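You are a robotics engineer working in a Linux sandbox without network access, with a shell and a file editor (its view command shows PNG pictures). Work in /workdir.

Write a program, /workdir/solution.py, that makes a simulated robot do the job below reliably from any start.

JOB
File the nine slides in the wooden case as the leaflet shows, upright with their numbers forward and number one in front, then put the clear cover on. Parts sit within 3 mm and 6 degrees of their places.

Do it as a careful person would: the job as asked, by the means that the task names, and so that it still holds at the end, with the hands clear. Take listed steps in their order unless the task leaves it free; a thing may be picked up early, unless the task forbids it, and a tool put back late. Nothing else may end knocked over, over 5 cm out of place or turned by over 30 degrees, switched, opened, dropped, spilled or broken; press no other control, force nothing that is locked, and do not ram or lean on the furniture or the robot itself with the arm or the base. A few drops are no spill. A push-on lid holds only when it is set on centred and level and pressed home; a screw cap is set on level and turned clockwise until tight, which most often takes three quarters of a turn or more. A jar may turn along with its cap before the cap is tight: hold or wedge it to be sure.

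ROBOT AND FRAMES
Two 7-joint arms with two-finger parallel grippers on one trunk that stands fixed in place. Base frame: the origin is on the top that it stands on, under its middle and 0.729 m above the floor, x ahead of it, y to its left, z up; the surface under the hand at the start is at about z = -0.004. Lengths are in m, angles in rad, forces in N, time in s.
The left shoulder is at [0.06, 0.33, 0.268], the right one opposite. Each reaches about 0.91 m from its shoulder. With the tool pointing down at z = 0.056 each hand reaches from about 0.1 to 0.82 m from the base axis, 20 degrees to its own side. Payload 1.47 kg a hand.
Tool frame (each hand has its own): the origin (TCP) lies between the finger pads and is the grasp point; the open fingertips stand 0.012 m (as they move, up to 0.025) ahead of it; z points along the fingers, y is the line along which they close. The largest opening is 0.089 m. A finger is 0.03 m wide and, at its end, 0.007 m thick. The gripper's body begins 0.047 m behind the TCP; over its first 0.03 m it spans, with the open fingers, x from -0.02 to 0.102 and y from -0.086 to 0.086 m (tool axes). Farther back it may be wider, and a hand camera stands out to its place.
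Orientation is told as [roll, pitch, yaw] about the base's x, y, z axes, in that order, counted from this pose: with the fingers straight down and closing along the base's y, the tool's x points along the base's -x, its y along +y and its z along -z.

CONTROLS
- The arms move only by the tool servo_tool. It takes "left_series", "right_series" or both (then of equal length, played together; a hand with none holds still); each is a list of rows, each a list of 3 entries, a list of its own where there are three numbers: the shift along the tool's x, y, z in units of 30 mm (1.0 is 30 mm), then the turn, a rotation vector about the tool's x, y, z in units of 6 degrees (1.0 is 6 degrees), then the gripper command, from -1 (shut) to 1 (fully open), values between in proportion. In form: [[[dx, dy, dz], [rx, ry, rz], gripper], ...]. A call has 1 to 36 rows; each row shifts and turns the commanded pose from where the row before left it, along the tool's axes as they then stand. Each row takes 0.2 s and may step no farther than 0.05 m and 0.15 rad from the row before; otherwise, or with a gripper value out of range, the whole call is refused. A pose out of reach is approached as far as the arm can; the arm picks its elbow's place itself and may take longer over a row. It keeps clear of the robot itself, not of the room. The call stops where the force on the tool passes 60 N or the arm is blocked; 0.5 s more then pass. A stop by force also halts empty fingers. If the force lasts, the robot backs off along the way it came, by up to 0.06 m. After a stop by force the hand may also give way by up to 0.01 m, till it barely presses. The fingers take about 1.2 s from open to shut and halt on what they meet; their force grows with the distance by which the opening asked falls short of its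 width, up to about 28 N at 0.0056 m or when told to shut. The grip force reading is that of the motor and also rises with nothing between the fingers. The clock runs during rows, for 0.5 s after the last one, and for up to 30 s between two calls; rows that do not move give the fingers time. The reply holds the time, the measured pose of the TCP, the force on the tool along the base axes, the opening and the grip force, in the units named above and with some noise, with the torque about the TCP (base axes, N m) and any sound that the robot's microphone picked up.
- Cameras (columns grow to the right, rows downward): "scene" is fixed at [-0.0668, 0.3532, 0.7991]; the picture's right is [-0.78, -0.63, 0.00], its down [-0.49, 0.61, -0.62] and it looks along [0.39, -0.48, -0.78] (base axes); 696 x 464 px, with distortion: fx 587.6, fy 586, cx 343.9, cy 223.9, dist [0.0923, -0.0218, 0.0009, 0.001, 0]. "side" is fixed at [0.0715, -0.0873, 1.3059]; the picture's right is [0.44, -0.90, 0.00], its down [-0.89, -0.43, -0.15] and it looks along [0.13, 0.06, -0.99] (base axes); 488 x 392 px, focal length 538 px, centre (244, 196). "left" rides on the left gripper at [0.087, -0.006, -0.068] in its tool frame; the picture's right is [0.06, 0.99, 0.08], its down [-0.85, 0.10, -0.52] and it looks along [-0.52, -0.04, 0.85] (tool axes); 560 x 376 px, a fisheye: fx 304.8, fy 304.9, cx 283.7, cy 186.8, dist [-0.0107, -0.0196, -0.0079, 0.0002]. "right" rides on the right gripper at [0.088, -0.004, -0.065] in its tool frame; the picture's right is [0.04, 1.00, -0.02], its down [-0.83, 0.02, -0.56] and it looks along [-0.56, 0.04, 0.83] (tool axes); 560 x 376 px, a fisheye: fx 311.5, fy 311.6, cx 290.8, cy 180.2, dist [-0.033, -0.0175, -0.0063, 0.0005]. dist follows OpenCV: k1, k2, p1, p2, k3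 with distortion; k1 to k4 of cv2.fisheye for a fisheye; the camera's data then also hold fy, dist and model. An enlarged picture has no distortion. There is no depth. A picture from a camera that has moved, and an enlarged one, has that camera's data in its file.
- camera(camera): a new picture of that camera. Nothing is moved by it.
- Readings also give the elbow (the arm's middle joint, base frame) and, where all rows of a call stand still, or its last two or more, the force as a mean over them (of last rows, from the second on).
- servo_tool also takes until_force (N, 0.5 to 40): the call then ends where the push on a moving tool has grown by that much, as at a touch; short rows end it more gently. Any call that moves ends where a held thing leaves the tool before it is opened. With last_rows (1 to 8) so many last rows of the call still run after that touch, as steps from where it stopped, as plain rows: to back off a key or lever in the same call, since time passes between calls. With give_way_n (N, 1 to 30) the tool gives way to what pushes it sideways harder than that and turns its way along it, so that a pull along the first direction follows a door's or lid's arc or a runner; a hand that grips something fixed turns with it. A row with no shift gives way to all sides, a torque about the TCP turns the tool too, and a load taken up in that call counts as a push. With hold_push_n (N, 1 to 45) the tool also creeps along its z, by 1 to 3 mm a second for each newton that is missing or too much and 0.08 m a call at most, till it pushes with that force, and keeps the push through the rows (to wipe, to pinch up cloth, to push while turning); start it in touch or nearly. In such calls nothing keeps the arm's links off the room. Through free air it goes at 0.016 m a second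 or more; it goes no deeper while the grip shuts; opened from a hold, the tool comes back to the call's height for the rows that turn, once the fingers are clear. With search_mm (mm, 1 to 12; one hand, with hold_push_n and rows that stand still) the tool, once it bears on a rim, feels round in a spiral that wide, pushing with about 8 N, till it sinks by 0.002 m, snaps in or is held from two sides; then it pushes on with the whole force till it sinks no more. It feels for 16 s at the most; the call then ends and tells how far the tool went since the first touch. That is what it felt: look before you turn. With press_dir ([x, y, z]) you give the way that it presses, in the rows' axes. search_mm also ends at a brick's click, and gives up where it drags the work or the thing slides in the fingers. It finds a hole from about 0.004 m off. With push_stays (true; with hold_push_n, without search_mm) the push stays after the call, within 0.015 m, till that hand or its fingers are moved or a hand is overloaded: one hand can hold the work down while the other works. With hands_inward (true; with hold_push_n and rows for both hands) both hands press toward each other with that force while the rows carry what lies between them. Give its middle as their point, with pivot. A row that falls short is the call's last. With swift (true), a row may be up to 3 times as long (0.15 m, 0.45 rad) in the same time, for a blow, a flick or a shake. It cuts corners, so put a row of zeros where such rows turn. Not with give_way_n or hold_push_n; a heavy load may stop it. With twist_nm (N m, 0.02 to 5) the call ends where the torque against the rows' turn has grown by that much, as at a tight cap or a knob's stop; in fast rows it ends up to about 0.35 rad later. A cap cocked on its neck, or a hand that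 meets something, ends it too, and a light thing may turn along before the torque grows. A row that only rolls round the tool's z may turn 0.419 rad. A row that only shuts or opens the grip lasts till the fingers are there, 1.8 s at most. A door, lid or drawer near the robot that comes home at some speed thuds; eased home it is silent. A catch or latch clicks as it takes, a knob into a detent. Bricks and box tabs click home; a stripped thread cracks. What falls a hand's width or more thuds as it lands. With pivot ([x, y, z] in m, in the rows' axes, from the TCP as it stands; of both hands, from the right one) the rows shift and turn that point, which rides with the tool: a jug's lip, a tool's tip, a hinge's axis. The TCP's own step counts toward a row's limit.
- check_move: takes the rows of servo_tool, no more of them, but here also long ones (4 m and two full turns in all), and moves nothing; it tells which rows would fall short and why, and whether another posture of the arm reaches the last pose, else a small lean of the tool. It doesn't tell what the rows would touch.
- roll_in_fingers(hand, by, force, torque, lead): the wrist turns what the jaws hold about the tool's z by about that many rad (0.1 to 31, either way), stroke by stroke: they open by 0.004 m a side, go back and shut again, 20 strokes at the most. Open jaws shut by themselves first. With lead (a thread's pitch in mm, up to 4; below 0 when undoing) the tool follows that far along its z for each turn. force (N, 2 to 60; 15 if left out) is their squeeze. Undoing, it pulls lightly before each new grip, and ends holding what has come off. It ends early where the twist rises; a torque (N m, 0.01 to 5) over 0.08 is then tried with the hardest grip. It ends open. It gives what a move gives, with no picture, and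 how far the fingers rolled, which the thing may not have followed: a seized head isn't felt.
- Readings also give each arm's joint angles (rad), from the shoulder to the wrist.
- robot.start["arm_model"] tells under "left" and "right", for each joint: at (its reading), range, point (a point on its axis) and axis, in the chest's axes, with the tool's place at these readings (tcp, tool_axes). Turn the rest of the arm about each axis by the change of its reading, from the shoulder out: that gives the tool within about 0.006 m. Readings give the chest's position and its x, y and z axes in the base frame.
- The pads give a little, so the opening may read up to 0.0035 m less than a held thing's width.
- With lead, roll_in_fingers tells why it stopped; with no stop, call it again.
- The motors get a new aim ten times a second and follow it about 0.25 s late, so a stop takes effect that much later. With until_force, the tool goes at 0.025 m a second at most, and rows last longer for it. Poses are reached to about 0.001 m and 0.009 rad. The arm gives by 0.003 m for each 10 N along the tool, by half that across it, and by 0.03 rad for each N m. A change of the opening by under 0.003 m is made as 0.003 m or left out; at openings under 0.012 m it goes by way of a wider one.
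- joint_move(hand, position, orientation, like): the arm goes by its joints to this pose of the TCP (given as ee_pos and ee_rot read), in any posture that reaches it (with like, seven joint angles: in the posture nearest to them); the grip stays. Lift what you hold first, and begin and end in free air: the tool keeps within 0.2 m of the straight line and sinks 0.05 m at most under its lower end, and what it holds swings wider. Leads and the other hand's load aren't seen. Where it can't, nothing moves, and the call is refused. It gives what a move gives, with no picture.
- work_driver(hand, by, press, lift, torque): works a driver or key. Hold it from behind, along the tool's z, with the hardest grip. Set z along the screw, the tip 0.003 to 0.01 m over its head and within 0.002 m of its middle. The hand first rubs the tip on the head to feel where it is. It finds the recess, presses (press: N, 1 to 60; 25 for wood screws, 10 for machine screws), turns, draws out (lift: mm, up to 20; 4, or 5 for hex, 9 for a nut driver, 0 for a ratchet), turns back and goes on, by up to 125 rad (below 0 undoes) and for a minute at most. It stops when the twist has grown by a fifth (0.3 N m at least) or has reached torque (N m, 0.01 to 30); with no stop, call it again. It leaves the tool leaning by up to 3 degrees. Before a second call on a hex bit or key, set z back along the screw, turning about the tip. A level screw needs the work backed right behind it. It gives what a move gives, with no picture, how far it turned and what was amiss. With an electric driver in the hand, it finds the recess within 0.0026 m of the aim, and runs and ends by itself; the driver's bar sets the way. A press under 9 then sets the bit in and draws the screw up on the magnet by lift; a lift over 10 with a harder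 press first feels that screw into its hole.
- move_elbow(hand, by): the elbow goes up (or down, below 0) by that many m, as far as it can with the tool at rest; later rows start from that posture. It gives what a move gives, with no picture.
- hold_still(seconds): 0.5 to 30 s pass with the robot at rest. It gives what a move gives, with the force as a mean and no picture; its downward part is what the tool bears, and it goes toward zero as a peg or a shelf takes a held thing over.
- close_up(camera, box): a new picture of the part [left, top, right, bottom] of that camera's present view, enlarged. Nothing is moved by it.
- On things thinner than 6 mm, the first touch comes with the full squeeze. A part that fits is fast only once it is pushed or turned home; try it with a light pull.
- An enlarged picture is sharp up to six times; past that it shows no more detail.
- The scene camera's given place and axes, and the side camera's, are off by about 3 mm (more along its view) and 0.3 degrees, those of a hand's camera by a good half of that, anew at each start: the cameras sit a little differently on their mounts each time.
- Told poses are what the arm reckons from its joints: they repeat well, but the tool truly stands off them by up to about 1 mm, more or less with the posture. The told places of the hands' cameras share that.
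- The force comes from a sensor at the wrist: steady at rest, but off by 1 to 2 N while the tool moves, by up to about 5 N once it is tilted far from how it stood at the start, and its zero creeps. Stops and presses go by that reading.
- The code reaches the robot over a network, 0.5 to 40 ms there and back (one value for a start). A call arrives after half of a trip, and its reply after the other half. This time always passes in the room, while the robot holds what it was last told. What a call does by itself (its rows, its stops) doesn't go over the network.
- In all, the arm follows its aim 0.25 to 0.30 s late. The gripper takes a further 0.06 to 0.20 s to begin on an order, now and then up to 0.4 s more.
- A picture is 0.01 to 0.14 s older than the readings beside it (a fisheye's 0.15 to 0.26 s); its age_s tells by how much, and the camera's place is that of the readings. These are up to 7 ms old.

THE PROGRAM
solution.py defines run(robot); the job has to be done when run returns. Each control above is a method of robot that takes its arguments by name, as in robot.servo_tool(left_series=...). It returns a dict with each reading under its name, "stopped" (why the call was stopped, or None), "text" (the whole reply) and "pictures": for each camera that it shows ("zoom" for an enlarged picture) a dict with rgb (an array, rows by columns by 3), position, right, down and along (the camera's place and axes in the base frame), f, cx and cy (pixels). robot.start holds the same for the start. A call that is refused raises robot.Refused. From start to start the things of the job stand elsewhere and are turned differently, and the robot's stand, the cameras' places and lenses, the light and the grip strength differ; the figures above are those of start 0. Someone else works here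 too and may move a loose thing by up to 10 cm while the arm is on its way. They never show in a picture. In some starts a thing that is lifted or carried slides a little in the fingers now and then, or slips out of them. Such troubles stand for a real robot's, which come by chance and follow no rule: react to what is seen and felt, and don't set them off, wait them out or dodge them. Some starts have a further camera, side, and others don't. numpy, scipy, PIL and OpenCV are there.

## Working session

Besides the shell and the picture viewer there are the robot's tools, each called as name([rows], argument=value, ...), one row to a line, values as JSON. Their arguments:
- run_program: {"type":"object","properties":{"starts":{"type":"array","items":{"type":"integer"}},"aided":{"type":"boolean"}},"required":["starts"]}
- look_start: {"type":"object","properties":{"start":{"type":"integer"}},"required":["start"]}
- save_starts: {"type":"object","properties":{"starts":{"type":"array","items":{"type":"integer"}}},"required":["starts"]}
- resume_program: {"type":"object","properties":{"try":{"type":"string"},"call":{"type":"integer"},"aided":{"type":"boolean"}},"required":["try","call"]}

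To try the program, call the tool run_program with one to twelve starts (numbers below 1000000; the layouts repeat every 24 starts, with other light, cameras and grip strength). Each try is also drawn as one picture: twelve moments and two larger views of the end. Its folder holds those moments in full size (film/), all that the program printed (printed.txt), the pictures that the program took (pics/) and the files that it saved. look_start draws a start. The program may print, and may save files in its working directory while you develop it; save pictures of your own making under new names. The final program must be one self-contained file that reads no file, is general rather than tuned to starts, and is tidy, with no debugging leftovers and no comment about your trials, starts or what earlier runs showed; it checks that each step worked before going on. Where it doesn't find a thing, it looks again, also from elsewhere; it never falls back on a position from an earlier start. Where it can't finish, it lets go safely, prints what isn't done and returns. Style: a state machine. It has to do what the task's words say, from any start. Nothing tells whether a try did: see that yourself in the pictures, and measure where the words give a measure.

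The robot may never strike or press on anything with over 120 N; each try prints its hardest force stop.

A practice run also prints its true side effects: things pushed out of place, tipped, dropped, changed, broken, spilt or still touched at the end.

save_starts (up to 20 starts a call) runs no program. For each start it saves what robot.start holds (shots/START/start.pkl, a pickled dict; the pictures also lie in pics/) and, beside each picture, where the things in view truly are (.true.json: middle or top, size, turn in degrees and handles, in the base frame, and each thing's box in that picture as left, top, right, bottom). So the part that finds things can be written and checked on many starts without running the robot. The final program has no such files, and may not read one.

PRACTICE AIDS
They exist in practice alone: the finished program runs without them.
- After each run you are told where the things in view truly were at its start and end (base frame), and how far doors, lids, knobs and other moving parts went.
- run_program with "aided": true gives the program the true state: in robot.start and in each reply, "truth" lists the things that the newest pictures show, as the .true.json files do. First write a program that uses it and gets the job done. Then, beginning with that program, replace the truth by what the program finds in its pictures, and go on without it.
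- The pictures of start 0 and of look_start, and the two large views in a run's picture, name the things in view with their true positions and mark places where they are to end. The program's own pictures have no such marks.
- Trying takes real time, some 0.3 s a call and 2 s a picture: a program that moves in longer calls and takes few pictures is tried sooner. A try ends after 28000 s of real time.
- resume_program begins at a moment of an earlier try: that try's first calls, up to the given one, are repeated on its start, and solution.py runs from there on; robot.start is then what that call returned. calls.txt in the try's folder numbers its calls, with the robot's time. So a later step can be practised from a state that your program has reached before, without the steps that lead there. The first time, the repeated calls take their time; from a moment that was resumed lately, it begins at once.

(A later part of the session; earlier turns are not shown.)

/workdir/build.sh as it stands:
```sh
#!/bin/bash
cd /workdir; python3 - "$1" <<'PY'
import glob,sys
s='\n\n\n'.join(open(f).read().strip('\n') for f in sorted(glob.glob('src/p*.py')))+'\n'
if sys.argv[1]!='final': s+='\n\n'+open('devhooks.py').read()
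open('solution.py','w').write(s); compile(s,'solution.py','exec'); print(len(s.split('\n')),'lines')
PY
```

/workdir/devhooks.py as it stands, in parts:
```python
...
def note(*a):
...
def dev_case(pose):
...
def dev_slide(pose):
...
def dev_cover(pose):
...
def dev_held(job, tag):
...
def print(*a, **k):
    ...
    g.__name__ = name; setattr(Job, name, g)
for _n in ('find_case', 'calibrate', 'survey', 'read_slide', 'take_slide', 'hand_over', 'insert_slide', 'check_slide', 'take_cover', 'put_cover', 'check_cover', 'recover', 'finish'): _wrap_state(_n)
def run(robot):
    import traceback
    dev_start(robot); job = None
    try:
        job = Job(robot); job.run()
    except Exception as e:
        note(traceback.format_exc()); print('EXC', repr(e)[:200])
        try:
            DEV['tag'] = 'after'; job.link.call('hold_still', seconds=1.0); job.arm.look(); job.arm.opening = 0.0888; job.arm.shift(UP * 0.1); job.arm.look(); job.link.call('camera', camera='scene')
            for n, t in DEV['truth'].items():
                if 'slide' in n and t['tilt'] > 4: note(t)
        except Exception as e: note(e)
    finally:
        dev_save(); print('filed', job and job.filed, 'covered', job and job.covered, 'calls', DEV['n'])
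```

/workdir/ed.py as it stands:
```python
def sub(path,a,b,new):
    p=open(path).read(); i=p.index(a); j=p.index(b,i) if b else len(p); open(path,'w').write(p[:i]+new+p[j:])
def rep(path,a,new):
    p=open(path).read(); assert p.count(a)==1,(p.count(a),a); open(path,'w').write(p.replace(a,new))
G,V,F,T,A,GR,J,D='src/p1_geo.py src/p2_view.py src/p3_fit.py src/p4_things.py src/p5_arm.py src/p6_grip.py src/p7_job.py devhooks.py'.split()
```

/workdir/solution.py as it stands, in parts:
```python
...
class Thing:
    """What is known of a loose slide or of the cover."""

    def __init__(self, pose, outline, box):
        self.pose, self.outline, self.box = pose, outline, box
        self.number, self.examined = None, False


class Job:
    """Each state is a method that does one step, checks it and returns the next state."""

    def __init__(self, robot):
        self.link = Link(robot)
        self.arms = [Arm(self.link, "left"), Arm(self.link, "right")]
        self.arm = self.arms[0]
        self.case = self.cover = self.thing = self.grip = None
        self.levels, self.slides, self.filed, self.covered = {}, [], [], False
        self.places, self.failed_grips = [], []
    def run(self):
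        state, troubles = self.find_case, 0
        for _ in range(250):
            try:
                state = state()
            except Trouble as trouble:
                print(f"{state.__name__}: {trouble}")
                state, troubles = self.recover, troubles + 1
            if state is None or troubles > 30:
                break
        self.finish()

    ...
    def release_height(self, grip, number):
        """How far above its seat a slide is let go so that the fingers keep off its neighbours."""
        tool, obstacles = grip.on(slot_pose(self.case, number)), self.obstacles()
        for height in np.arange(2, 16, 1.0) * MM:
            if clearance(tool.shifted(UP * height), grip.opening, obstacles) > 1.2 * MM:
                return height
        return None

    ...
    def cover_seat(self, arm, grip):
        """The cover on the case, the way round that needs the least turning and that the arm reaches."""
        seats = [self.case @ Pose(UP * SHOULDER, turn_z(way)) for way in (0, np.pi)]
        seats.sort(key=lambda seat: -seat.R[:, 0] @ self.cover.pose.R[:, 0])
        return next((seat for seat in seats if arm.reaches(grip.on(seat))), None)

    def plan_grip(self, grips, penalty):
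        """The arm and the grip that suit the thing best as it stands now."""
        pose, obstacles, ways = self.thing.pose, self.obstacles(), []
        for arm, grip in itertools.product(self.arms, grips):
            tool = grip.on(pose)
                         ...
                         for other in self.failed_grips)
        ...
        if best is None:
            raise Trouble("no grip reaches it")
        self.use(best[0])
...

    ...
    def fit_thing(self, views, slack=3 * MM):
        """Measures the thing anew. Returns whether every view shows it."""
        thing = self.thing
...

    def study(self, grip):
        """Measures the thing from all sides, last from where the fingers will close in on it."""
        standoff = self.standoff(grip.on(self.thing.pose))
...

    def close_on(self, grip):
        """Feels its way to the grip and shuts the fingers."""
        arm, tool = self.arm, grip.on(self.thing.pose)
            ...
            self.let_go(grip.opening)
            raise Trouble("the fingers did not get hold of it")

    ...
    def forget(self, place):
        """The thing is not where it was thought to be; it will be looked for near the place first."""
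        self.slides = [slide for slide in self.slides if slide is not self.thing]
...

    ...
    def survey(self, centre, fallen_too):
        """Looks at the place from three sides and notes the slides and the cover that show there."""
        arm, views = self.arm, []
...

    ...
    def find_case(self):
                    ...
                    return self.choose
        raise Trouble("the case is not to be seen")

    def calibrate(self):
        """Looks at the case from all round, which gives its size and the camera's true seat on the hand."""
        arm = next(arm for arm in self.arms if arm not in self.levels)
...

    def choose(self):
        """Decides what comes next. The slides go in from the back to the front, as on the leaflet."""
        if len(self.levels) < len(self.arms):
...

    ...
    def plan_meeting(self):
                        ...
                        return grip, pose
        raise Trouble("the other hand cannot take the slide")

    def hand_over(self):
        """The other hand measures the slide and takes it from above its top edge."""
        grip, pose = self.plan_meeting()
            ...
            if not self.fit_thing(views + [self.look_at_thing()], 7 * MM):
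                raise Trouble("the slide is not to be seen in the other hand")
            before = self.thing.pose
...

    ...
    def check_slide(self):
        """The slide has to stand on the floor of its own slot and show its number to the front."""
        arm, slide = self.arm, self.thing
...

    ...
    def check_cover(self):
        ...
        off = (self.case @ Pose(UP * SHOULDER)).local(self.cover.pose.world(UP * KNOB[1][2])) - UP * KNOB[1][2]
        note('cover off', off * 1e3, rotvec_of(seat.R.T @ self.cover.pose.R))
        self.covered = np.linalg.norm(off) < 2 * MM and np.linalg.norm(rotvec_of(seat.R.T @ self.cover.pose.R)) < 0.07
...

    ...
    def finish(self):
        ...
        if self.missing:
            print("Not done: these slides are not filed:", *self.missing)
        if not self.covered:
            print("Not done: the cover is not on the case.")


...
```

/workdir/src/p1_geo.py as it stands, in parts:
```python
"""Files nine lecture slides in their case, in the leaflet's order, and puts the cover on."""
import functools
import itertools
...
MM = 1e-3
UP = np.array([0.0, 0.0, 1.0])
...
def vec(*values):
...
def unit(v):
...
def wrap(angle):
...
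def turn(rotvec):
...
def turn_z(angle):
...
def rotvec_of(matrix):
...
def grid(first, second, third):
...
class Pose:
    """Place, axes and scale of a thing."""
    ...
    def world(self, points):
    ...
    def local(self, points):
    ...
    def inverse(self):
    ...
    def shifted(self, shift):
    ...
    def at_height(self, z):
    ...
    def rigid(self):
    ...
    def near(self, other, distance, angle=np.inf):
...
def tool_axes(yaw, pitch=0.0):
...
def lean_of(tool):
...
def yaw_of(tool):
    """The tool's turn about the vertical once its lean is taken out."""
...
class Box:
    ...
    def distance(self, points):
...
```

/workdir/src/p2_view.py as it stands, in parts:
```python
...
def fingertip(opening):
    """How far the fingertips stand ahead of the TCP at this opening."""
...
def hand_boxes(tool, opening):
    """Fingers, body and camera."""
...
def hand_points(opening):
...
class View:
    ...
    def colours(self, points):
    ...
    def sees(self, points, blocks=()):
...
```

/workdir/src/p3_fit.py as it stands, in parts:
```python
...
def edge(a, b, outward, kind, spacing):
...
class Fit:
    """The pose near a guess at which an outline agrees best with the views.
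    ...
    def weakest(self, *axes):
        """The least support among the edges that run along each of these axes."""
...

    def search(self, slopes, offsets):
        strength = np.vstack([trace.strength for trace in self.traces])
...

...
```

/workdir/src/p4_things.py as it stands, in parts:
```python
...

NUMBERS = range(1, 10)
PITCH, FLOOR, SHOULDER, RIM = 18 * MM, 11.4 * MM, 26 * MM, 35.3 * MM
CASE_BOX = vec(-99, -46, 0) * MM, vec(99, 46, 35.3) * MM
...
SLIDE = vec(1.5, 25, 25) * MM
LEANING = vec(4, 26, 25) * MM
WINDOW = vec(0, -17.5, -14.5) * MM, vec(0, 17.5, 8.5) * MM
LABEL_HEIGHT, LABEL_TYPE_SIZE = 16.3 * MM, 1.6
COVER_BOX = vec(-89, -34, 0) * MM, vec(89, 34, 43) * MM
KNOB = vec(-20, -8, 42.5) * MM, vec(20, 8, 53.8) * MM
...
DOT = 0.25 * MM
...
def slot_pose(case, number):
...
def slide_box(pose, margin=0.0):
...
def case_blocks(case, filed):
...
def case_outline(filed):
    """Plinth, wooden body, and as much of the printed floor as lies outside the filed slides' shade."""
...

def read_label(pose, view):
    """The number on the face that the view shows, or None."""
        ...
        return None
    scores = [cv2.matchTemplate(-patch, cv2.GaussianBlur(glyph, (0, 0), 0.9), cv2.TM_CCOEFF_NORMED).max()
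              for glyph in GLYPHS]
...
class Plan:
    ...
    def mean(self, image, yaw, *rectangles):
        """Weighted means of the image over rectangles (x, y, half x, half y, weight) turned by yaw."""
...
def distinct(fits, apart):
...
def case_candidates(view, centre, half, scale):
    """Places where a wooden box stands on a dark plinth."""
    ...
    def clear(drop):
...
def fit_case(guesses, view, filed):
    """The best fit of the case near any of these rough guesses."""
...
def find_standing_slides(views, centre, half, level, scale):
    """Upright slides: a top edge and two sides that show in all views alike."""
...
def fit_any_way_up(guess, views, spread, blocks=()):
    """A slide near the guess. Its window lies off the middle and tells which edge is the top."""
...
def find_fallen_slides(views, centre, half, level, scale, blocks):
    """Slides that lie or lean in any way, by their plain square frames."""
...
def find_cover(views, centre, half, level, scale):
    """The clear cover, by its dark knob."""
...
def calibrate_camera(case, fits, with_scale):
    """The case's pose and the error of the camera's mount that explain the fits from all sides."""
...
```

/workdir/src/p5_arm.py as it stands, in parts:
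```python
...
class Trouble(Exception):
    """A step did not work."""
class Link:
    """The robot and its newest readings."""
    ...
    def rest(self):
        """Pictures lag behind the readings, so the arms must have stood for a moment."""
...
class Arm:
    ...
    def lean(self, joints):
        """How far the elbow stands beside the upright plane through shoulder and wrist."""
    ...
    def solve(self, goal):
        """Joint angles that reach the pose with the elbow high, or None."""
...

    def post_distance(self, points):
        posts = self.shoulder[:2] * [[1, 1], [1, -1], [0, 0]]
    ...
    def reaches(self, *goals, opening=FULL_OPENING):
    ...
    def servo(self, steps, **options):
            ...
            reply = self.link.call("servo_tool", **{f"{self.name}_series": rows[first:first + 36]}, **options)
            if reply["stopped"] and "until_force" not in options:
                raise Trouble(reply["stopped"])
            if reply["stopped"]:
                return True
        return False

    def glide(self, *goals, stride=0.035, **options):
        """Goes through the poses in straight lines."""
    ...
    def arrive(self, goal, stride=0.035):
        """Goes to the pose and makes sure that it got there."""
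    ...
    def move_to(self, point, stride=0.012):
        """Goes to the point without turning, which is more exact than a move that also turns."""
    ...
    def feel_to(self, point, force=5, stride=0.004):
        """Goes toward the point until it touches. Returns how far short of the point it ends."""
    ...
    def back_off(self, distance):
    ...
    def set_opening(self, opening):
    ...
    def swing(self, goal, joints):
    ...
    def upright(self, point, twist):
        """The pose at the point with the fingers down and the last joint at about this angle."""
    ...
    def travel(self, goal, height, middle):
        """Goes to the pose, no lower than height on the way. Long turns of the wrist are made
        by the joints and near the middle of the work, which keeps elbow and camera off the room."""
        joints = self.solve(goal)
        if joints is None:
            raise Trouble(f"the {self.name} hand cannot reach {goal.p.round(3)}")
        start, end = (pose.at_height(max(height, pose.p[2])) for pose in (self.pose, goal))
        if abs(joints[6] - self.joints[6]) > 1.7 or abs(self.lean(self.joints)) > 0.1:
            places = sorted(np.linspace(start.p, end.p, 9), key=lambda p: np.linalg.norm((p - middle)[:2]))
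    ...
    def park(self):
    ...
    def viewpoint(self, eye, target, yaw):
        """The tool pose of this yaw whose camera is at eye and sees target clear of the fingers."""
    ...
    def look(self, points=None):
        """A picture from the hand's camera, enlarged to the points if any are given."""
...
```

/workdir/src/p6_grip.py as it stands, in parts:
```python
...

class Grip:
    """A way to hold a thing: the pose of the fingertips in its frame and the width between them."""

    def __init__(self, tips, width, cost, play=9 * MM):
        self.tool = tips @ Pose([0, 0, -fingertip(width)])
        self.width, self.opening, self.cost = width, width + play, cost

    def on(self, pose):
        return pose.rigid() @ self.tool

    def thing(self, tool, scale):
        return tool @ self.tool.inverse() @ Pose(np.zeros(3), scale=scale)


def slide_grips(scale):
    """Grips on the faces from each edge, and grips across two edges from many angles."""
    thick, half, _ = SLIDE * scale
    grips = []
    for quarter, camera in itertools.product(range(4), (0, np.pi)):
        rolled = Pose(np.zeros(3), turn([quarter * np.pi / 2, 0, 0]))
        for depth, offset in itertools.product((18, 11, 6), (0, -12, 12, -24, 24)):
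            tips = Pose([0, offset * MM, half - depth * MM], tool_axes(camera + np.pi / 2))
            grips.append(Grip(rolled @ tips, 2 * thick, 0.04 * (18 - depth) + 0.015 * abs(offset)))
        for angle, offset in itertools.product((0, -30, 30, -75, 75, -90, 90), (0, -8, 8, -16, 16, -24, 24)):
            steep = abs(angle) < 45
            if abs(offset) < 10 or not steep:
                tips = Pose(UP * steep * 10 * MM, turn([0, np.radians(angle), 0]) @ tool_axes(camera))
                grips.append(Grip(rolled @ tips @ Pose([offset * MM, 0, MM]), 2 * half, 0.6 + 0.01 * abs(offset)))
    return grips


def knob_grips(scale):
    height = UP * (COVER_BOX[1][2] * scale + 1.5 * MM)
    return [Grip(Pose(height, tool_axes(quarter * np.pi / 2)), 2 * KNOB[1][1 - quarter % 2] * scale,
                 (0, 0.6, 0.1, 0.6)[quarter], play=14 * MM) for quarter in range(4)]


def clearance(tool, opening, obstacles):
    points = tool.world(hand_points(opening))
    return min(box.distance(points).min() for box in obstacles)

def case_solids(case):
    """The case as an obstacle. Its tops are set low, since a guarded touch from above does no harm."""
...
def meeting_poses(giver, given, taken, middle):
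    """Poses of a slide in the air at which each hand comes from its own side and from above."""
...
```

```bash
cd /workdir && cp src/p7_job.py v/p7_old.py && cat > src/p7_job.py <<'E'
# ---------------------------------------------------------------- the job

GLANCE = 0.7      # turn of the hand that shows the camera a slide's face
MOST_STEPS, MOST_TROUBLES = 300, 30


class Thing:
    """What is known of a loose slide or of the cover."""

    def __init__(self, pose, outline, box):
        self.pose, self.outline, self.box = pose, outline, box
        self.number, self.examined, self.failed_grips = None, False, []

    def corners(self, margin=0.0):
        return self.pose.world(corners(*self.box, margin))


class Job:
    """Each state is a method that does one step, checks it and returns the next state."""

    def __init__(self, robot):
        self.link = Link(robot)
        self.arms = [Arm(self.link, "left"), Arm(self.link, "right")]
        self.arm = self.arms[0]
        self.case = self.cover = None
        self.levels = {}            # the board's height as each calibrated arm sees it
        self.slides, self.filed, self.covered = [], [], False
        self.thing = self.grip = self.planned = self.taken_from = None
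        self.lost_at, self.places = None, []

    def run(self):
        state, troubles = self.find_case, 0
        for _ in range(MOST_STEPS):
            try:
                state = state()
            except (Trouble, np.linalg.LinAlgError, cv2.error) as trouble:
                print(f"{state.__name__}: {trouble}")
                state, troubles = self.recover, troubles + 1
            if state is None or troubles > MOST_TROUBLES:
                break
        self.finish()

    # what is known

    @property
    def middle(self):
        return self.case.p if self.case else vec(0.3, 0, 0)

    @property
    def level(self):
        return self.middle[2]

    @property
    def other(self):
        return self.arms[self.arm is self.arms[0]]

    @property
    def missing(self):
        return [number for number in NUMBERS if number not in self.filed]

    @property
    def holding(self):
        return bool(self.grip) and max(0.8 * MM, self.grip.width - 5 * MM) < self.arm.width < self.grip.width + 4 * MM

    @property
    def skyline(self):
        """The height of the tallest thing on the board."""
        resting = [thing for thing in (*self.slides, self.cover) if thing and not (self.grip and thing is self.thing)]
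        return max([self.level + FLOOR + 2 * SLIDE[2], *(thing.corners()[:, 2].max() for thing in resting)])

    @property
    def cruise(self):
        """The height of the TCP at which the hand and its load, even if that slides, pass over everything."""
        if not self.grip:
            return self.skyline + 0.035
        return self.skyline + 0.022 + self.grip.tool.local(corners(*self.thing.box))[:, 2].max()

    def arm_for(self, point):
        return self.arms[int(point[1] < self.middle[1])]

    def all_places(self):
        return [self.middle + [x, y, 0] for x, y in ((0, 0.16), (0, -0.16), (0, 0), (0, 0.3), (-0.05, -0.28),
                                                     (-0.1, 0.12), (-0.1, -0.12), (0.08, 0.1), (0.08, -0.1))]

    def forget(self, place):
        """The thing is not where it was thought to be; it will be looked for near the place first."""
        self.slides = [slide for slide in self.slides if slide is not self.thing]
        self.cover = None if self.thing is self.cover else self.cover
        if self.thing.examined:
            self.lost_at, self.places = vec(*place[:2], self.level), self.all_places()

    def blocks(self):
        """What may hide the thing from the camera."""
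        slides = [slide_box(slide.pose) for slide in self.slides if slide is not self.thing]
        return slides + case_blocks(self.case, self.filed) + hand_boxes(self.other.pose, self.other.width)

    def obstacles(self):
        boxes = case_solids(self.case) + [Box(slot_pose(self.case, n), -LEANING, LEANING) for n in self.filed]
        boxes += [slide_box(slide.pose) for slide in self.slides if slide is not self.thing]
        if self.cover not in (None, self.thing):
            boxes += [Box(self.cover.pose.shifted(-UP * 2.5 * MM), *box) for box in (COVER_BODY, KNOB)]
        ground = min(self.level, self.thing.corners()[:, 2].min()) - 3 * MM
        return boxes + [Box(Pose(UP * ground), [-2, -2, -2], [2, 2, 0])]

    # planning

    def standoff(self, grip):
        """The pose on the way to a grip at which the hand can turn above everything."""
        pose = grip.on(self.thing.pose) @ Pose([0, 0, -0.04])
        lowest = min(pose.turned(UP * twist).world(hand_points(grip.opening))[:, 2].min()
                     for twist in (-GLANCE, 0, GLANCE))
        return pose @ Pose([0, 0, min(0, lowest - self.skyline - 0.013) / np.cos(lean_of(pose))])

    def release_height(self, grip, number):
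        """How far above its seat a slide is let go so that the fingers keep off its neighbours."""
        tool, obstacles = grip.on(slot_pose(self.case, number)), self.obstacles()
        for height in np.arange(2, 17, 1.0) * MM:
            if clearance(tool.shifted(UP * height), grip.opening, obstacles) > 1.2 * MM:
                return height
        return None

    def can_file(self, arm, grip):
        number = self.thing.number or self.missing[-1]
        tool = grip.on(slot_pose(self.case, number))
        return lean_of(tool) < 0.6 and self.release_height(grip, number) and arm.reaches(tool, opening=grip.opening)

    def cover_seat(self, arm, grip):
        """The cover on the case, the way round that needs the least turning and that the arm reaches."""
        seats = [self.case @ Pose(UP * SHOULDER, turn_z(way)) for way in (0, np.pi)]
        seats.sort(key=lambda seat: -seat.R[:, 0] @ self.cover.pose.R[:, 0])
        return next((seat for seat in seats if arm.reaches(grip.on(seat))), None)

    def plan_grip(self, grips, penalty=lambda arm, grip: 0):
        """Picks the arm and the grip that suit the thing best as it stands now."""
        pose, obstacles, ways = self.thing.pose, self.obstacles(), []
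        for arm, grip in itertools.product(self.arms, grips):
            tool = grip.on(pose)
            if lean_of(tool) < 0.9:
                camera_outward = tool.R[1, 0] * np.sign(pose.p[1] - self.middle[1])
                cost = grip.cost + 1.5 * lean_of(tool) + 0.05 * camera_outward + 0.15 * (arm != self.arm_for(pose.p))
                for failed_arm, failed in self.thing.failed_grips:
                    cost += 0.2 * sum((tool.near(failed, 6 * MM), abs(tool.R[:, 1] @ failed.R[:, 1]) > 0.9,
                                       arm is failed_arm and tool.near(failed, 1, 0.3)))
                ways.append((cost, arm, grip, tool))
        best, least = None, np.inf
        for cost, arm, grip, tool in sorted(ways, key=lambda way: way[0]):
            if cost >= least:
                break
            room = clearance(tool, grip.opening, obstacles)
            cost += 0.1 * max(0, 3 - room / MM) + 2 * (room < 0)
            if room > -3 * MM and cost < least and arm.reaches(tool, self.standoff(grip), opening=grip.opening):
                cost += penalty(arm, grip) + 0.3 * max(0, abs(arm.solve(tool)[6]) - 2.3)
                if cost < least:
                    best, least = (arm, grip, tool), cost
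                    note('plan', arm.name, cost, 'room', room * 1e3, 'w', grip.width, grip.tool.p * 1e3, 'lean', lean_of(tool), 'yaw', yaw_of(tool))
        if best is None:
            self.forget(pose.p)
            raise Trouble("no grip reaches it")
        arm, grip, self.planned = best
        self.use(arm)
        arm.opening = grip.opening
        return grip

    def plan_meeting(self):
        """The grip with which the other hand takes the slide, and the slide's pose in the air."""
        giver, taker = self.arm, self.other
        in_the_way = hand_boxes(self.grip.tool, self.grip.opening)
        grips = [grip for grip in slide_grips(self.case.scale) if lean_of(grip.tool) < 0.6]
        for grip in sorted(grips, key=lambda grip: grip.cost + lean_of(grip.tool)):
            if clearance(grip.tool, grip.opening, in_the_way) > 2.5 * MM and self.can_file(taker, grip):
                for pose in meeting_poses(giver, self.grip, grip, self.middle):
                    tool = grip.on(pose)
                    if giver.reaches(self.grip.on(pose)) and taker.reaches(tool, tool @ Pose([0, 0, -0.05])):
                        note('meeting', pose.p, grip.width, grip.tool.p * 1e3, giver.solve(self.grip.on(pose)), taker.solve(grip.on(pose)))
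                        return grip, pose
        raise Trouble("the other hand cannot take the slide")

    # moving

    def use(self, arm):
        self.arm = arm
        self.other.park()
        if arm in self.levels:
            self.case = self.case.at_height(self.levels[arm])

    def go(self, goal):
        self.arm.travel(goal, self.cruise, self.middle)

    def rise(self, extra=0.0):
        self.arm.move_to(np.maximum(self.arm.pose.p, [-np.inf, -np.inf, self.cruise + extra]), stride=0.016)

    def close_on(self, grip):
        """Feels its way to the grip and shuts the fingers."""
        arm, pose = self.arm, self.thing.pose.rigid()
        tool = grip.on(pose)
        beyond = 4 * MM if self.thing is not self.cover and abs(grip.tool.R[0, 2]) > 0.9 else 0
        arm.set_opening(grip.opening)
        arm.arrive(tool @ Pose([0, 0, min(-0.035, tool.local(arm.pose.p)[2])]))
        arm.move_to(tool.world([0, 0, -grip.depth - 4 * MM]))
        short = arm.feel_to(tool.world([0, 0, beyond])) - beyond
        note('at grip', tool.local(arm.pose.p) * 1e3, rotvec_of(tool.R.T @ arm.pose.R) * 1e3, short * 1e3)
        if short < 2.5 * MM:
            arm.set_opening(0)
            self.grip = grip.slid(tool.local(arm.pose.p) * [1, 0, 1])
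            note('shut', arm.width)
        if not self.holding:
            self.let_go(grip)
            raise Trouble("the fingers did not get hold of it")

    def let_go(self, grip):
        self.grip = None
        self.arm.set_opening(grip.opening)
        self.arm.back_off(grip.depth + 0.017)

    # looking

    def fit_case_here(self, spread):
        view = self.arm.look(self.case.world(corners(*CASE_BOX)))
        fit = Fit(self.case, case_outline(self.filed), [view], spread)
        note('case', fit.support, fit.weakest(0, 1), self.case.local(fit.pose.p) * 1e3, dev_case(fit.pose))
        return fit if fit.shows(0.45, 0.28) else None

    def measure_case(self):
        fit = self.fit_case_here([0.004, 0.004, 0, 0, 0, 0.03, 0])
        if fit:
            self.case = fit.pose
        return bool(fit)

    def spot_case(self, around):
        """Whether the case shows from here. The digits on its floor tell its front until slides hide them."""
        for guess in case_candidates(self.arm.look(), around, (0.14, 0.2), self.case.scale if self.case else 0.96):
            guesses = [guess, guess.turned(UP * np.pi)]
            if self.filed:
                guesses = [max(guesses, key=lambda pose: pose.R[:, 0] @ self.case.R[:, 0])]
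            fit = fit_case(guesses, self.arm.look(guess.world(corners(*CASE_BOX, 0.012))), self.filed)
            note('found', fit.support, fit.weakest(0, 1), dev_case(fit.pose))
            if fit.shows(0.55, 0.38):
                self.case = Pose(fit.pose.p, fit.pose.R, (self.case if self.levels else fit.pose).scale)
                return True
        return False

    def look_at_thing(self):
        return self.arm.look(self.thing.corners(7 * MM))

    def glances(self, grip):
        """Views of the thing from one side of the grip and then from the other."""
        arm, standoff, poses = self.arm, self.standoff(grip), []
        twist = arm.solve(standoff)[6]
        for side in (-1, 1):
            turned = standoff.turned(UP * side * GLANCE)
            options = turned, standoff @ Pose([0, side * 0.05, 0]), turned.shifted(0.05 * standoff.R[:, 0])
            options = [pose for pose in options if arm.reaches(pose, opening=grip.opening)]
            poses += sorted(options, key=lambda pose: abs(arm.solve(pose)[6] - twist) > 1.7)[:1]
        for pose in sorted(poses, key=lambda pose: abs(arm.solve(pose)[6] - arm.joints[6])):
            self.go(pose)
            yield self.look_at_thing()

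    def fit_thing(self, views, slack=3 * MM):
        """Measures the thing anew. Returns whether every view shows it."""
        thing = self.thing
        fit = Fit(thing.pose, thing.outline, views, [slack] * 3 + [slack * 15] * 3 + [0], self.blocks())
        note('fit', fit.supports, fit.weakest(1, 0 if thing is self.cover else 2), 'seen', fit.seen, (dev_cover if thing is self.cover else dev_slide)(fit.pose))
        if min(fit.supports) < 0.38 or fit.weakest(1, 0 if thing is self.cover else 2) < 0.35:
            return False
        thing.pose = fit.pose
        return True

    def study(self, grip):
        """Measures the thing from all sides, last from where the fingers will close in on it."""
        standoff = self.standoff(grip)
        views = list(self.glances(grip))
        self.go(standoff)
        if not self.fit_thing(views + [self.look_at_thing()]):
            self.forget(self.thing.pose.p)
            raise Trouble("it is no longer where it was")

    def survey(self, centre, fallen_too):
        """Looks at the place from three sides and notes the slides and the cover that show there."""
        arm, views = self.arm, []
        arm.opening = arm.FULL_OPENING
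        x, y, z = centre
        inner = max(y, self.middle[1] - 0.18)
        for eye, yaw in ((vec(x + 0.01, inner, z + 0.38), 0.5),
                         (vec(min(x, self.middle[0]) + 0.16, inner - arm.side * 0.08, z + 0.36), 1),
                         (vec(max(x - 0.16, 0.1), np.clip(y - arm.side * 0.04, -0.09, 0.09), z + 0.36), 0)):
            goal = arm.viewpoint(eye, centre + 0.03 * UP, arm.side * yaw * np.pi)
            if arm.reaches(goal):
                self.go(goal)
                views.append(arm.look(centre + corners([-0.13, -0.12, 0.03], [0.13, 0.12, 0.03])))
        note('views', len(views))
        if len(views) > 1:
            area = views, centre, 0.15, self.level, self.case.scale
            if self.missing:
                self.note_slides(area, fallen_too)
            fit = find_cover(*area)
            note('cover', fit.support, dev_cover(fit.pose))
            if fit.support > 0.55:
                self.cover = Thing(fit.pose, knob_outline, COVER_BOX)

    def note_slides(self, area, fallen_too):
        views, centre = area[:2]
        fits = [fit for fit in find_standing_slides(*area) if Box(self.case, *CASE_BOX).distance(fit.pose.p) > 0]
        if fallen_too:
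            blocks = case_blocks(self.case, self.filed)
            fits += find_fallen_slides(*area, blocks)
            fits += [fit_any_way_up(slot_pose(self.case, n), views, SLOT_PLAY, blocks) for n in self.missing]
        for fit in distinct(fits, 8 * MM): fit.support > 0.42 and note('slide', fit.support, fit.weakest(1, 2), 'seen', fit.seen, dev_slide(fit.pose))
        fits = distinct([fit for fit in fits if fit.seen > 0.3 and fit.shows(0.48, 0.3)], 8 * MM)
        self.slides = [slide for slide in self.slides if np.linalg.norm(slide.pose.p - centre) > 0.1
                       or any(fit.pose.near(slide.pose, 6 * MM) for fit in fits)]
        known = [slide.pose for slide in self.slides] + [slot_pose(self.case, number) for number in self.filed]
        self.slides += [Thing(fit.pose, slide_outline, (-SLIDE, SLIDE)) for fit in fits
                        if not any(fit.pose.near(pose, 6 * MM) for pose in known)]

    # states

    def find_case(self):
        """Looks for the case from above; a hand that holds something first tries from where it is."""
        self.use(self.arm)
        if self.grip and self.spot_case(self.middle):
            return self.choose
        x, y, z = self.middle
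        for shift in (0, -0.12, 0.12):
            target = vec(x, np.clip(y + shift, -0.18, 0.18), z)
            goals = [self.arm.viewpoint(target + [-0.04, 0, 0.45], target, self.arm.side * yaw) for yaw in (0, 1)]
            self.go(next(filter(self.arm.reaches, goals), goals[0]))
            if self.spot_case(target):
                return self.choose
        raise Trouble("the case is not to be seen")

    def calibrate(self):
        """Looks at the case from all round, which gives its size and the camera's true seat on the hand."""
        arm = next(arm for arm in self.arms if arm not in self.levels)
        self.use(arm)
        axes, fits = Pose(self.case.p, turn_z(wrap(2 * self.case.yaw) / 2)), []
        for x, y, z, yaw in ((-0.03, 0, 0.42, 0), (-0.1, 0, 0.19, 0), (0, 0.085, 0.19, 1.5), (0.04, 0, 0.21, 1),
                             (0, -0.085, 0.19, 0.5)):
            goal = arm.viewpoint(axes.world([x, y * arm.side, z]), axes.p, axes.yaw + arm.side * yaw * np.pi)
            if arm.reaches(goal):
                self.go(goal)
                fits.append(self.fit_case_here([0.007, 0.007, 0.007, 0, 0, 0.02, 0]))
                if fits[-1] is None:
                    return self.find_case
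        self.case, correction, wobble = calibrate_camera(self.case, fits, not self.levels)
        note('cal', len(fits), wobble * 1e3, correction.p * 1e3, dev_case(self.case))
        if wobble > 1 * MM:
            return self.find_case
        arm.correction, self.levels[arm] = correction, self.level
        self.places = self.all_places()
        self.survey(self.middle + [0, arm.side * 0.16, 0], fallen_too=False)
        return self.choose

    def choose(self):
        """Decides what comes next. The slides go in from the back to the front, as on the leaflet."""
        if len(self.levels) < len(self.arms):
            return self.calibrate
        if self.grip:
            return self.put_cover if self.thing is self.cover else self.insert_slide
        self.thing = self.planned = None
        if self.lost_at is not None:
            return self.search
        if not self.missing:
            self.thing = self.cover
            return self.take_cover if self.cover else self.search
        unnumbered = [slide for slide in self.slides if slide.number is None]
        spare = set(self.missing) - {slide.number for slide in self.slides}
        if len(unnumbered) == len(spare) == 1 and unnumbered[0].examined:
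            unnumbered[0].number = spare.pop()

        def rank(slide):
            return (len(slide.failed_grips), slide.number is None, slide.examined,
                    np.linalg.norm(slide.pose.p - self.arm.pose.p))
        self.thing = min((slide for slide in self.slides if slide.number in (None, self.missing[-1])),
                         key=rank, default=None)
        if self.thing is None:
            return self.search
        return self.take_slide if self.thing.examined else self.read_slide

    def search(self):
        """Surveys the place where something was lost, or else the next of all places."""
        if self.lost_at is None and not self.places:
            return None
        place, self.lost_at = self.places.pop(0) if self.lost_at is None else self.lost_at, None
        self.use(self.arm_for(place))
        self.survey(place, fallen_too=True)
        return self.choose

    def read_slide(self):
        """Reads the slide's number. That, or a blank face, tells which way round it stands."""
        slide, views = self.thing, []
        for view in self.glances(self.plan_grip(slide_grips(self.case.scale))):
            views.append(view)
            if not self.fit_thing(views, 2 * MM):
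                self.forget(slide.pose.p)
                break
            label = read_label(slide.pose, view, self.blocks())
            if label is not None and (slide.pose.local(view.eye)[0] > 0) != (label == BLANK):
                slide.pose = slide.pose.turned(UP * np.pi)
            if label in NUMBERS:
                slide.number = label
                break
        slide.examined = True
        return self.choose

    def take_slide(self):
        grip = self.plan_grip(slide_grips(self.case.scale), lambda arm, grip: 0 if self.can_file(arm, grip) else 1.2)
        self.study(grip)
        self.taken_from = self.thing.pose
        self.close_on(grip)
        self.arm.back_off(0.025)
        self.rise()
        return self.insert_slide

    def hand_over(self):
        """The other hand measures the slide and takes it from above its top edge."""
        grip, pose = self.plan_meeting()
        slide, giver, taker, given = self.thing, self.arm, self.other, self.grip
        self.go(given.on(pose))
        slide.pose = given.thing(giver.pose, self.case.scale)
        standoff = grip.on(slide.pose) @ Pose([0, 0, -0.05])
        away = -np.sign(slide.pose.local(giver.pose.p)[0] + 1e-4) * slide.pose.R[:, 0]
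        taker.opening = max(0.04, grip.opening)
        self.arm, self.grip = taker, None
        try:
            taker.swing(standoff.shifted(vec(0, taker.side * 0.05, 0.15)), taker.posture(standoff))
            taker.glide(standoff.shifted(0.04 * away))
            views = [self.look_at_thing()]
            taker.glide(standoff)
            if not self.fit_thing(views + [self.look_at_thing()], 7 * MM):
                raise Trouble("the slide is not to be seen in the other hand")
            slide.number = slide.number or read_label(slide.pose, views[0]) or self.missing[-1]
            self.close_on(grip)
        except Trouble:
            self.arm, self.grip = giver, given
            raise
        giver.set_opening(given.opening)
        giver.back_off(0.05)
        return self.insert_slide

    def insert_slide(self):
        arm, grip, number = self.arm, self.grip, self.thing.number
        self.use(arm)
        if number is None or not self.can_file(arm, grip):
            return self.hand_over
        height, depth = self.release_height(grip, number), (RIM - FLOOR) * self.case.scale
        self.go(grip.on(slot_pose(self.case, number)).at_height(self.cruise))
        if not self.measure_case():
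            return self.find_case
        dev_held(self, 'hover')
        seat = grip.on(slot_pose(self.case, number))
        arm.arrive(seat.shifted(UP * (depth + 0.03)), stride=0.015)
        arm.move_to(seat.p + UP * (depth + 0.018))
        height += arm.feel_to(seat.p + UP * height)
        note('in', seat.local(arm.pose.p) * 1e3, arm.force, height * 1e3)
        if not self.holding or height > depth - 4 * MM:
            raise Trouble("the slide did not go into its slot")
        self.let_go(grip)
        return self.check_slide

    def check_slide(self):
        """The slide has to stand on the floor of its own slot and show its number to the front."""
        arm, slide = self.arm, self.thing
        slide.pose = place = slot_pose(self.case, slide.number)
        self.rise()
        arm.opening = 0.03
        poses = [Pose(place.p, tool_axes(yaw)).at_height(self.cruise + 0.01)
                 for yaw in (yaw_of(arm.pose), arm.side * 1.2, arm.side * 2.0)]
        poses = [pose.shifted(-(0.04 + 0.06 * pose.R[:, 0] @ place.R[:, 0]) * place.R[:, 0]) for pose in poses]
        for pose in filter(arm.reaches, poses):
            self.go(pose)
            view = self.look_at_thing()
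            fit = Fit(place, slide_outline, [view], SLOT_PLAY, self.blocks())
            note('check', fit.support, fit.weakest(1, 2), place.local(fit.pose.p) * 1e3, dev_slide(fit.pose))
            if fit.shows(0.4, 0.35) and fit.pose.near(place, 2.5 * MM) and read_label(fit.pose, view) == slide.number:
                self.slides.remove(slide)
                self.filed.append(slide.number)
                self.places = self.all_places()
                return self.choose
        self.forget(place.p)
        raise Trouble(f"slide {slide.number} does not stand in its slot")

    def take_cover(self):
        self.cover.examined = True
        grip = self.plan_grip(cover_grips(self.case.scale), lambda *way: 0 if self.cover_seat(*way) else np.inf)
        self.study(grip)
        self.taken_from = self.cover.pose
        self.close_on(grip)
        self.rise()
        return self.put_cover

    def put_cover(self):
        arm, grip = self.arm, self.grip
        place = self.case.inverse() @ self.cover_seat(arm, grip)
        self.go(grip.on(self.case @ place).at_height(self.cruise))
        if not self.measure_case():
            return self.find_case
        dev_held(self, 'hover')
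        seat = grip.on(self.case @ place)
        arm.arrive(seat.shifted(UP * 0.045))
        arm.feel_to(seat.p - UP * 0.005, force=6)
        note('on', seat.local(arm.pose.p) * 1e3, arm.force)
        if not self.holding:
            raise Trouble("the cover slipped out of the fingers")
        self.cover.pose = self.case @ place
        self.let_go(grip)
        return self.check_cover

    def check_cover(self):
        """The cover has to sit level and centred on the case's shoulder."""
        seat = self.cover.pose
        self.rise(0.015)
        self.study(self.plan_grip(cover_grips(self.case.scale), lambda arm, grip: arm is not self.arm))
        note('cover off', seat.local(self.cover.pose.p) * 1e3, rotvec_of(seat.R.T @ self.cover.pose.R) * 1e3)
        self.covered = self.cover.pose.near(seat, 2.5 * MM, 0.07)
        return None if self.covered else self.choose

    def put_back(self):
        """Sets what the hand holds down where it was taken, or else on a free place."""
        if self.holding:
            arm, grip, obstacles = self.arm, self.grip, self.obstacles()
            tools = [arm.upright(place + UP * 0.03, arm.joints[6]) for place in self.all_places()]
            tools.sort(key=lambda tool: -clearance(tool, arm.FULL_OPENING, obstacles[:-1]))
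            tool = next((tool for tool in (grip.on(self.taken_from), *tools)
                         if lean_of(tool) < 0.9 and arm.reaches(tool, opening=grip.opening)), tools[0])
            self.go(tool.at_height(self.cruise))
            arm.feel_to(tool.p)
            self.let_go(grip)
            self.forget(tool.p)
        return self.choose

    def recover(self):
        """Sorts out what the hand still holds and gets it clear. A grip that failed is avoided from then on."""
        self.link.rest()
        if self.grip and not self.holding:
            self.grip = None
            self.forget(self.arm.pose.p)
        self.other.park()
        self.rise(0 if self.grip else 0.05)
        if not self.planned:
            return self.choose if self.case else self.find_case
        self.thing.failed_grips.append((self.arm, self.planned))
        if len(self.thing.failed_grips) < 2:
            return self.choose
        return self.put_back if self.grip else self.search if self.places else self.choose

    def finish(self):
        """Empties the hands, takes them clear of the work and tells what is left undone."""
        for step in (self.put_back, *(arm.park for arm in self.arms)):
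            with contextlib.suppress(Trouble):
                step()
        if self.missing:
            print("Not done: these slides are not filed:", *self.missing)
        if not self.covered:
            print("Not done: the cover is not on the case.")


def run(robot):
    Job(robot).run()
E
python3 - <<'E'
from ed import *
rep(G,"import functools","import contextlib\nimport copy\nimport functools")
rep(F,"    def search(self, slopes",'''    def shows(self, support, each_way):
        """Whether the outline has this support in all, and each_way along two directions at least."""
        return self.support > support and sorted(self.weakest(axis) for axis in range(3))[1] > each_way

    def search(self, slopes''')
rep(T,"COVER_BOX = vec(-89, -34, 0) * MM, vec(89, 34, 43) * MM","COVER_BODY = vec(-89, -34, 0) * MM, vec(89, 34, 43) * MM\nCOVER_BOX = vec(-89, -34, 0) * MM, vec(89, 34, 53.8) * MM")
rep(T,"WINDOW = vec","SLOT_PLAY = 0.5 * MM, 1 * MM, 3 * MM, 0.03, 0.04, 0.02, 0\nWINDOW = vec")
rep(T,"NUMBERS = range(1, 10)","NUMBERS, BLANK = range(1, 10), 0")
sub(T,"def read_label","    scores = [cv2",'''def read_label(pose, view, blocks=()):
    """The number on the face that the view shows, BLANK for a plain face, None if it cannot be told."""
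    way = unit(pose.local(view.eye))
    side, step = np.sign(way[0]), DOT * LABEL_TYPE_SIZE
    points = pose.world(grid([side * SLIDE[0]], side * np.arange(-17.5, 18) * step,
                             LABEL_HEIGHT - np.arange(-19.5, 20) * step))
    if abs(way[0]) < 0.15:
        return None
    patch = np.ascontiguousarray(view.colours(points).mean(-1).T)
    if patch[8:-8, 8:-8].std() < 0.06 * (patch.mean() + 0.2):
        return BLANK if view.sees(points, blocks).mean() > 0.8 else None
''')
rep(A,'''            if reply["stopped"] and "until_force" not in options:
                raise Trouble(reply["stopped"])
            if reply["stopped"]:
                return True
''','''            if reply["stopped"]:
                if "until_force" in options and "force" in reply["stopped"]:
                    return True
                raise Trouble(reply["stopped"])
''')
rep(A,'''        joints = self.solve(goal)
        if joints is None:
            raise Trouble(f"the {self.name} hand cannot reach {goal.p.round(3)}")
''','''        joints = self.posture(goal)
''')
rep(A,"    def post_distance",'''    def posture(self, goal):
        joints = self.solve(goal)
        if joints is None:
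            raise Trouble(f"the {self.name} hand cannot reach {goal.p.round(3)}")
        return joints

    def post_distance''')
rep(A,"abs(self.lean(self.joints)) > 0.1:","abs(self.lean(self.joints) - self.lean(joints)) > 0.1:")
sub(GR,"class Grip:","def clearance",'''class Grip:
    """A way to hold a thing: the fingertips' pose in its frame, the width between them and how far they enclose it."""

    def __init__(self, tips, width, depth, cost, play=9 * MM):
        self.tool = tips @ Pose([0, 0, -fingertip(width)])
        self.width, self.opening, self.depth, self.cost = width, width + play, depth, cost

    def on(self, pose):
        return pose.rigid() @ self.tool

    def thing(self, tool, scale):
        return tool @ self.tool.inverse() @ Pose(np.zeros(3), scale=scale)

    def slid(self, shift):
        grip = copy.copy(self)
        grip.tool = self.tool @ Pose(shift)
        return grip


def slide_grips(scale):
    """Grips on the faces from each edge, and grips across two edges from many angles."""
    thick, half, _ = SLIDE * scale
    grips = []
    for quarter, camera in itertools.product(range(4), (0, np.pi)):
        rolled = Pose(np.zeros(3), turn([quarter * np.pi / 2, 0, 0]))
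        for depth, offset in itertools.product((18, 11, 6), (0, -12, 12, -24, 24)):
            tips = Pose([0, offset * MM, half - depth * MM], tool_axes(camera + np.pi / 2))
            grips.append(Grip(rolled @ tips, 2 * thick, depth * MM, 0.04 * (18 - depth) + 0.015 * abs(offset)))
        for angle, offset in itertools.product((0, -15, 15, -30, 30, -75, 75, -90, 90), (0, -8, 8, -16, 16, -24, 24)):
            steep = abs(angle) < 45
            if abs(offset) < 10 or not steep:
                tips = Pose(UP * steep * 10 * MM, turn([0, np.radians(angle), 0]) @ tool_axes(camera))
                cost = 0.6 + 0.01 * abs(offset) + 0.15 * (quarter % 2)
                grips.append(Grip(rolled @ tips @ Pose([offset * MM, 0, MM]), 2 * half, 18 * MM, cost))
    return grips


def cover_grips(scale):
    """Deep grips across the cover's sides, and grips on its knob."""
    _, half, top = COVER_BODY[1] * scale
    grips = []
    for quarter in range(4):
        axes, cost = tool_axes(quarter * np.pi / 2), (0, 0.4, 0.1, 0.4)[quarter]
        knob = 2 * KNOB[1][1 - quarter % 2] * scale
        grips.append(Grip(Pose(UP * (top + 1.5 * MM), axes), knob, 12 * MM, cost + 0.5, play=14 * MM))
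        if quarter % 2 == 0:
            grips.append(Grip(Pose(UP * (top - 28 * MM), axes), 2 * half, 28 * MM, cost, play=12 * MM))
    return grips


''')
rep(D,"'check_cover', 'recover'","'check_cover', 'put_back', 'recover'")
rep(D,"job.arm.opening = 0.0888; job.arm.shift(UP * 0.1); job.arm.look(); ","")
E
./build.sh
```

```text
1669 lines
```

run_program(starts=[16,3], aided=true)

```text
start 16: the program ran to its end; ended at 609 s after 434 calls; force stops 0; side effects: none; picture: runs/015_start16/film.png
truly, at the start (base frame, m): wooden slide case middle [0.271, -0.047, 0.014], turned -97.0 degrees; red lecture slide middle [0.273, -0.26, 0.02], turned 96.0 degrees; yellow lecture slide middle [0.285, 0.115, 0.02], turned 81.0 degrees; blue lecture slide middle [0.271, 0.044, 0.02], turned 87.0 degrees; white lecture slide middle [0.3, -0.268, 0.02], turned 71.0 degrees; green lecture slide middle [0.171, -0.258, 0.02], turned 95.0 degrees; orange lecture slide middle [0.209, 0.126, 0.02], turned 87.0 degrees; black lecture slide middle [0.351, 0.111, 0.02], turned 75.0 degrees; pink lecture slide middle [0.205, 0.047, 0.02], turned -93.0 degrees; teal lecture slide middle [0.321, 0.031, 0.02], turned -90.0 degrees; clear slide cover middle [0.266, -0.183, 0.022], turned 102.0 degrees; lecture slide leaflet middle [0.518, -0.142, 0.124], turned -91.0 degrees; stack of papers middle [0.514, -0.521, 0.237], turned -95.0 degrees; blue folder middle [0.513, -0.524, 0.25], turned -94.0 degrees; black folder middle [0.515, -0.519, 0.223], turned -95.0 degrees; stack of papers middle [0.512, -0.521, 0.211], turned -96.0 degrees
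truly, at the end (base frame, m): wooden slide case middle [0.272, -0.047, 0.014], turned -97.0 degrees; red lecture slide middle [0.204, -0.038, 0.031], turned -97.0 degrees; yellow lecture slide middle [0.221, -0.041, 0.031], turned -97.0 degrees; blue lecture slide middle [0.238, -0.042, 0.031], turned -97.0 degrees; white lecture slide middle [0.255, -0.044, 0.031], turned -97.0 degrees; green lecture slide middle [0.272, -0.046, 0.031], turned -97.0 degrees; orange lecture slide middle [0.288, -0.049, 0.031], turned -97.0 degrees; black lecture slide middle [0.305, -0.051, 0.031], turned -97.0 degrees; pink lecture slide middle [0.322, -0.053, 0.031], turned -97.0 degrees; teal lecture slide middle [0.34, -0.055, 0.031], turned -97.0 degrees; clear slide cover middle [0.272, -0.047, 0.047], turned 83.0 degrees; blue folder middle [0.513, -0.524, 0.25], turned -94.0 degrees; stack of papers middle [0.514, -0.521, 0.237], turned -95.0 degrees; black folder middle [0.515, -0.519, 0.223], turned -95.0 degrees; stack of papers middle [0.512, -0.521, 0.211], turned -96.0 degrees; black folder middle [0.514, -0.52, 0.197], turned -96.0 degrees
truly, parts that move: radio aerial tip slides from 0 (shut) to 170 (open) mm: 0 at the start, 0 to 0 on the way, 0 at the end; radio aerial turns from 0 (shut) to 115 (open) degrees: -0 at the start, -0 to -0 on the way, -0 at the end; radio tuning dial turns from 0 (shut) to 280 (open) degrees: 35 at the start, 35 to 35 on the way, 35 at the end; radio volume dial turns from 0 (shut) to 240 (open) degrees: 0 at the start, 0 to 0 on the way, 0 at the end; disc player play key slides from 0 (shut) to 2 (open) mm: -0 at the start, -0 to -0 on the way, -0 at the end
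filed [9, 8, 7, 6, 5, 4, 3, 2, 1] covered True calls 434

start 3: the program ran to its end; ended at 1313 s after 1000 calls; force stops 0; side effects: none; picture: runs/015_start3/film.png
truly, at the start (base frame, m): wooden slide case middle [0.303, 0.049, 0.015], turned -88.0 degrees; red lecture slide middle [0.216, 0.212, 0.022], turned 96.0 degrees; yellow lecture slide middle [0.331, 0.223, 0.022], turned 81.0 degrees; blue lecture slide middle [0.385, -0.164, 0.022], turned -84.0 degrees; white lecture slide middle [0.331, -0.168, 0.022], turned 102.0 degrees; green lecture slide middle [0.337, 0.152, 0.022], turned 107.0 degrees; orange lecture slide middle [0.253, -0.177, 0.022], turned -84.0 degrees; black lecture slide middle [0.236, 0.141, 0.022], turned -71.0 degrees; pink lecture slide middle [0.289, 0.139, 0.022], turned 96.0 degrees; teal lecture slide middle [0.299, 0.205, 0.022], turned -80.0 degrees; clear slide cover middle [0.313, -0.099, 0.024], turned 93.0 degrees; lecture slide leaflet middle [0.561, -0.009, 0.125], turned -84.0 degrees; disc player play key middle [0.583, 0.292, 0.033], slid to -0.0 (shut 0.0, open 0.002); slide sorting board middle [0.301, 0.017, 0.001], turned -84.0 degrees; blue folder middle [0.628, -0.381, 0.253], turned -84.0 degrees; stack of papers middle [0.628, -0.378, 0.238], turned -84.0 degrees
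truly, at the end (base frame, m): wooden slide case middle [0.303, 0.045, 0.015], turned -88.0 degrees; red lecture slide middle [0.235, 0.043, 0.032], turned -88.0 degrees; yellow lecture slide middle [0.252, 0.044, 0.032], turned -88.0 degrees; blue lecture slide middle [0.269, 0.044, 0.032], turned -88.0 degrees; white lecture slide middle [0.286, 0.045, 0.032], turned -88.0 degrees; green lecture slide middle [0.303, 0.045, 0.032], turned -88.0 degrees; orange lecture slide middle [0.32, 0.045, 0.032], turned -88.0 degrees; black lecture slide middle [0.337, 0.047, 0.032], turned -88.0 degrees; pink lecture slide middle [0.354, 0.047, 0.032], turned -88.0 degrees; teal lecture slide middle [0.371, 0.047, 0.032], turned -88.0 degrees; clear slide cover middle [0.304, 0.046, 0.048], turned 92.0 degrees; blue folder middle [0.628, -0.381, 0.253], turned -84.0 degrees; stack of papers middle [0.628, -0.378, 0.238], turned -84.0 degrees; black folder middle [0.629, -0.376, 0.224], turned -85.0 degrees; stack of papers middle [0.628, -0.377, 0.211], turned -86.0 degrees; black folder middle [0.628, -0.376, 0.198], turned -85.0 degrees
truly, parts that move: disc player play key slides from 0 (shut) to 2 (open) mm: -0 at the start, -0 to -0 on the way, -0 at the end; radio aerial tip slides from 0 (shut) to 170 (open) mm: 0 at the start, 0 to 0 on the way, 0 at the end; radio aerial turns from 0 (shut) to 115 (open) degrees: -0 at the start, -0 to -0 on the way, -0 at the end
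take_slide: it is no longer where it was
insert_slide: stopped (left hand): the held thing left the tool; the commanded pose is now the measured one
hand_over: the other hand cannot take the slide
hand_over: the other hand cannot take the slide
insert_slide: stopped in row 8 (right hand): the held thing left the tool; the commanded pose is now the measu
take_slide: it is no longer where it was
take_slide: stopped in row 5 (right hand): the held thing left the tool; the commanded pose is now the measure
filed [9, 8, 7, 6, 5, 4, 3, 2, 1] covered True calls 1000
```

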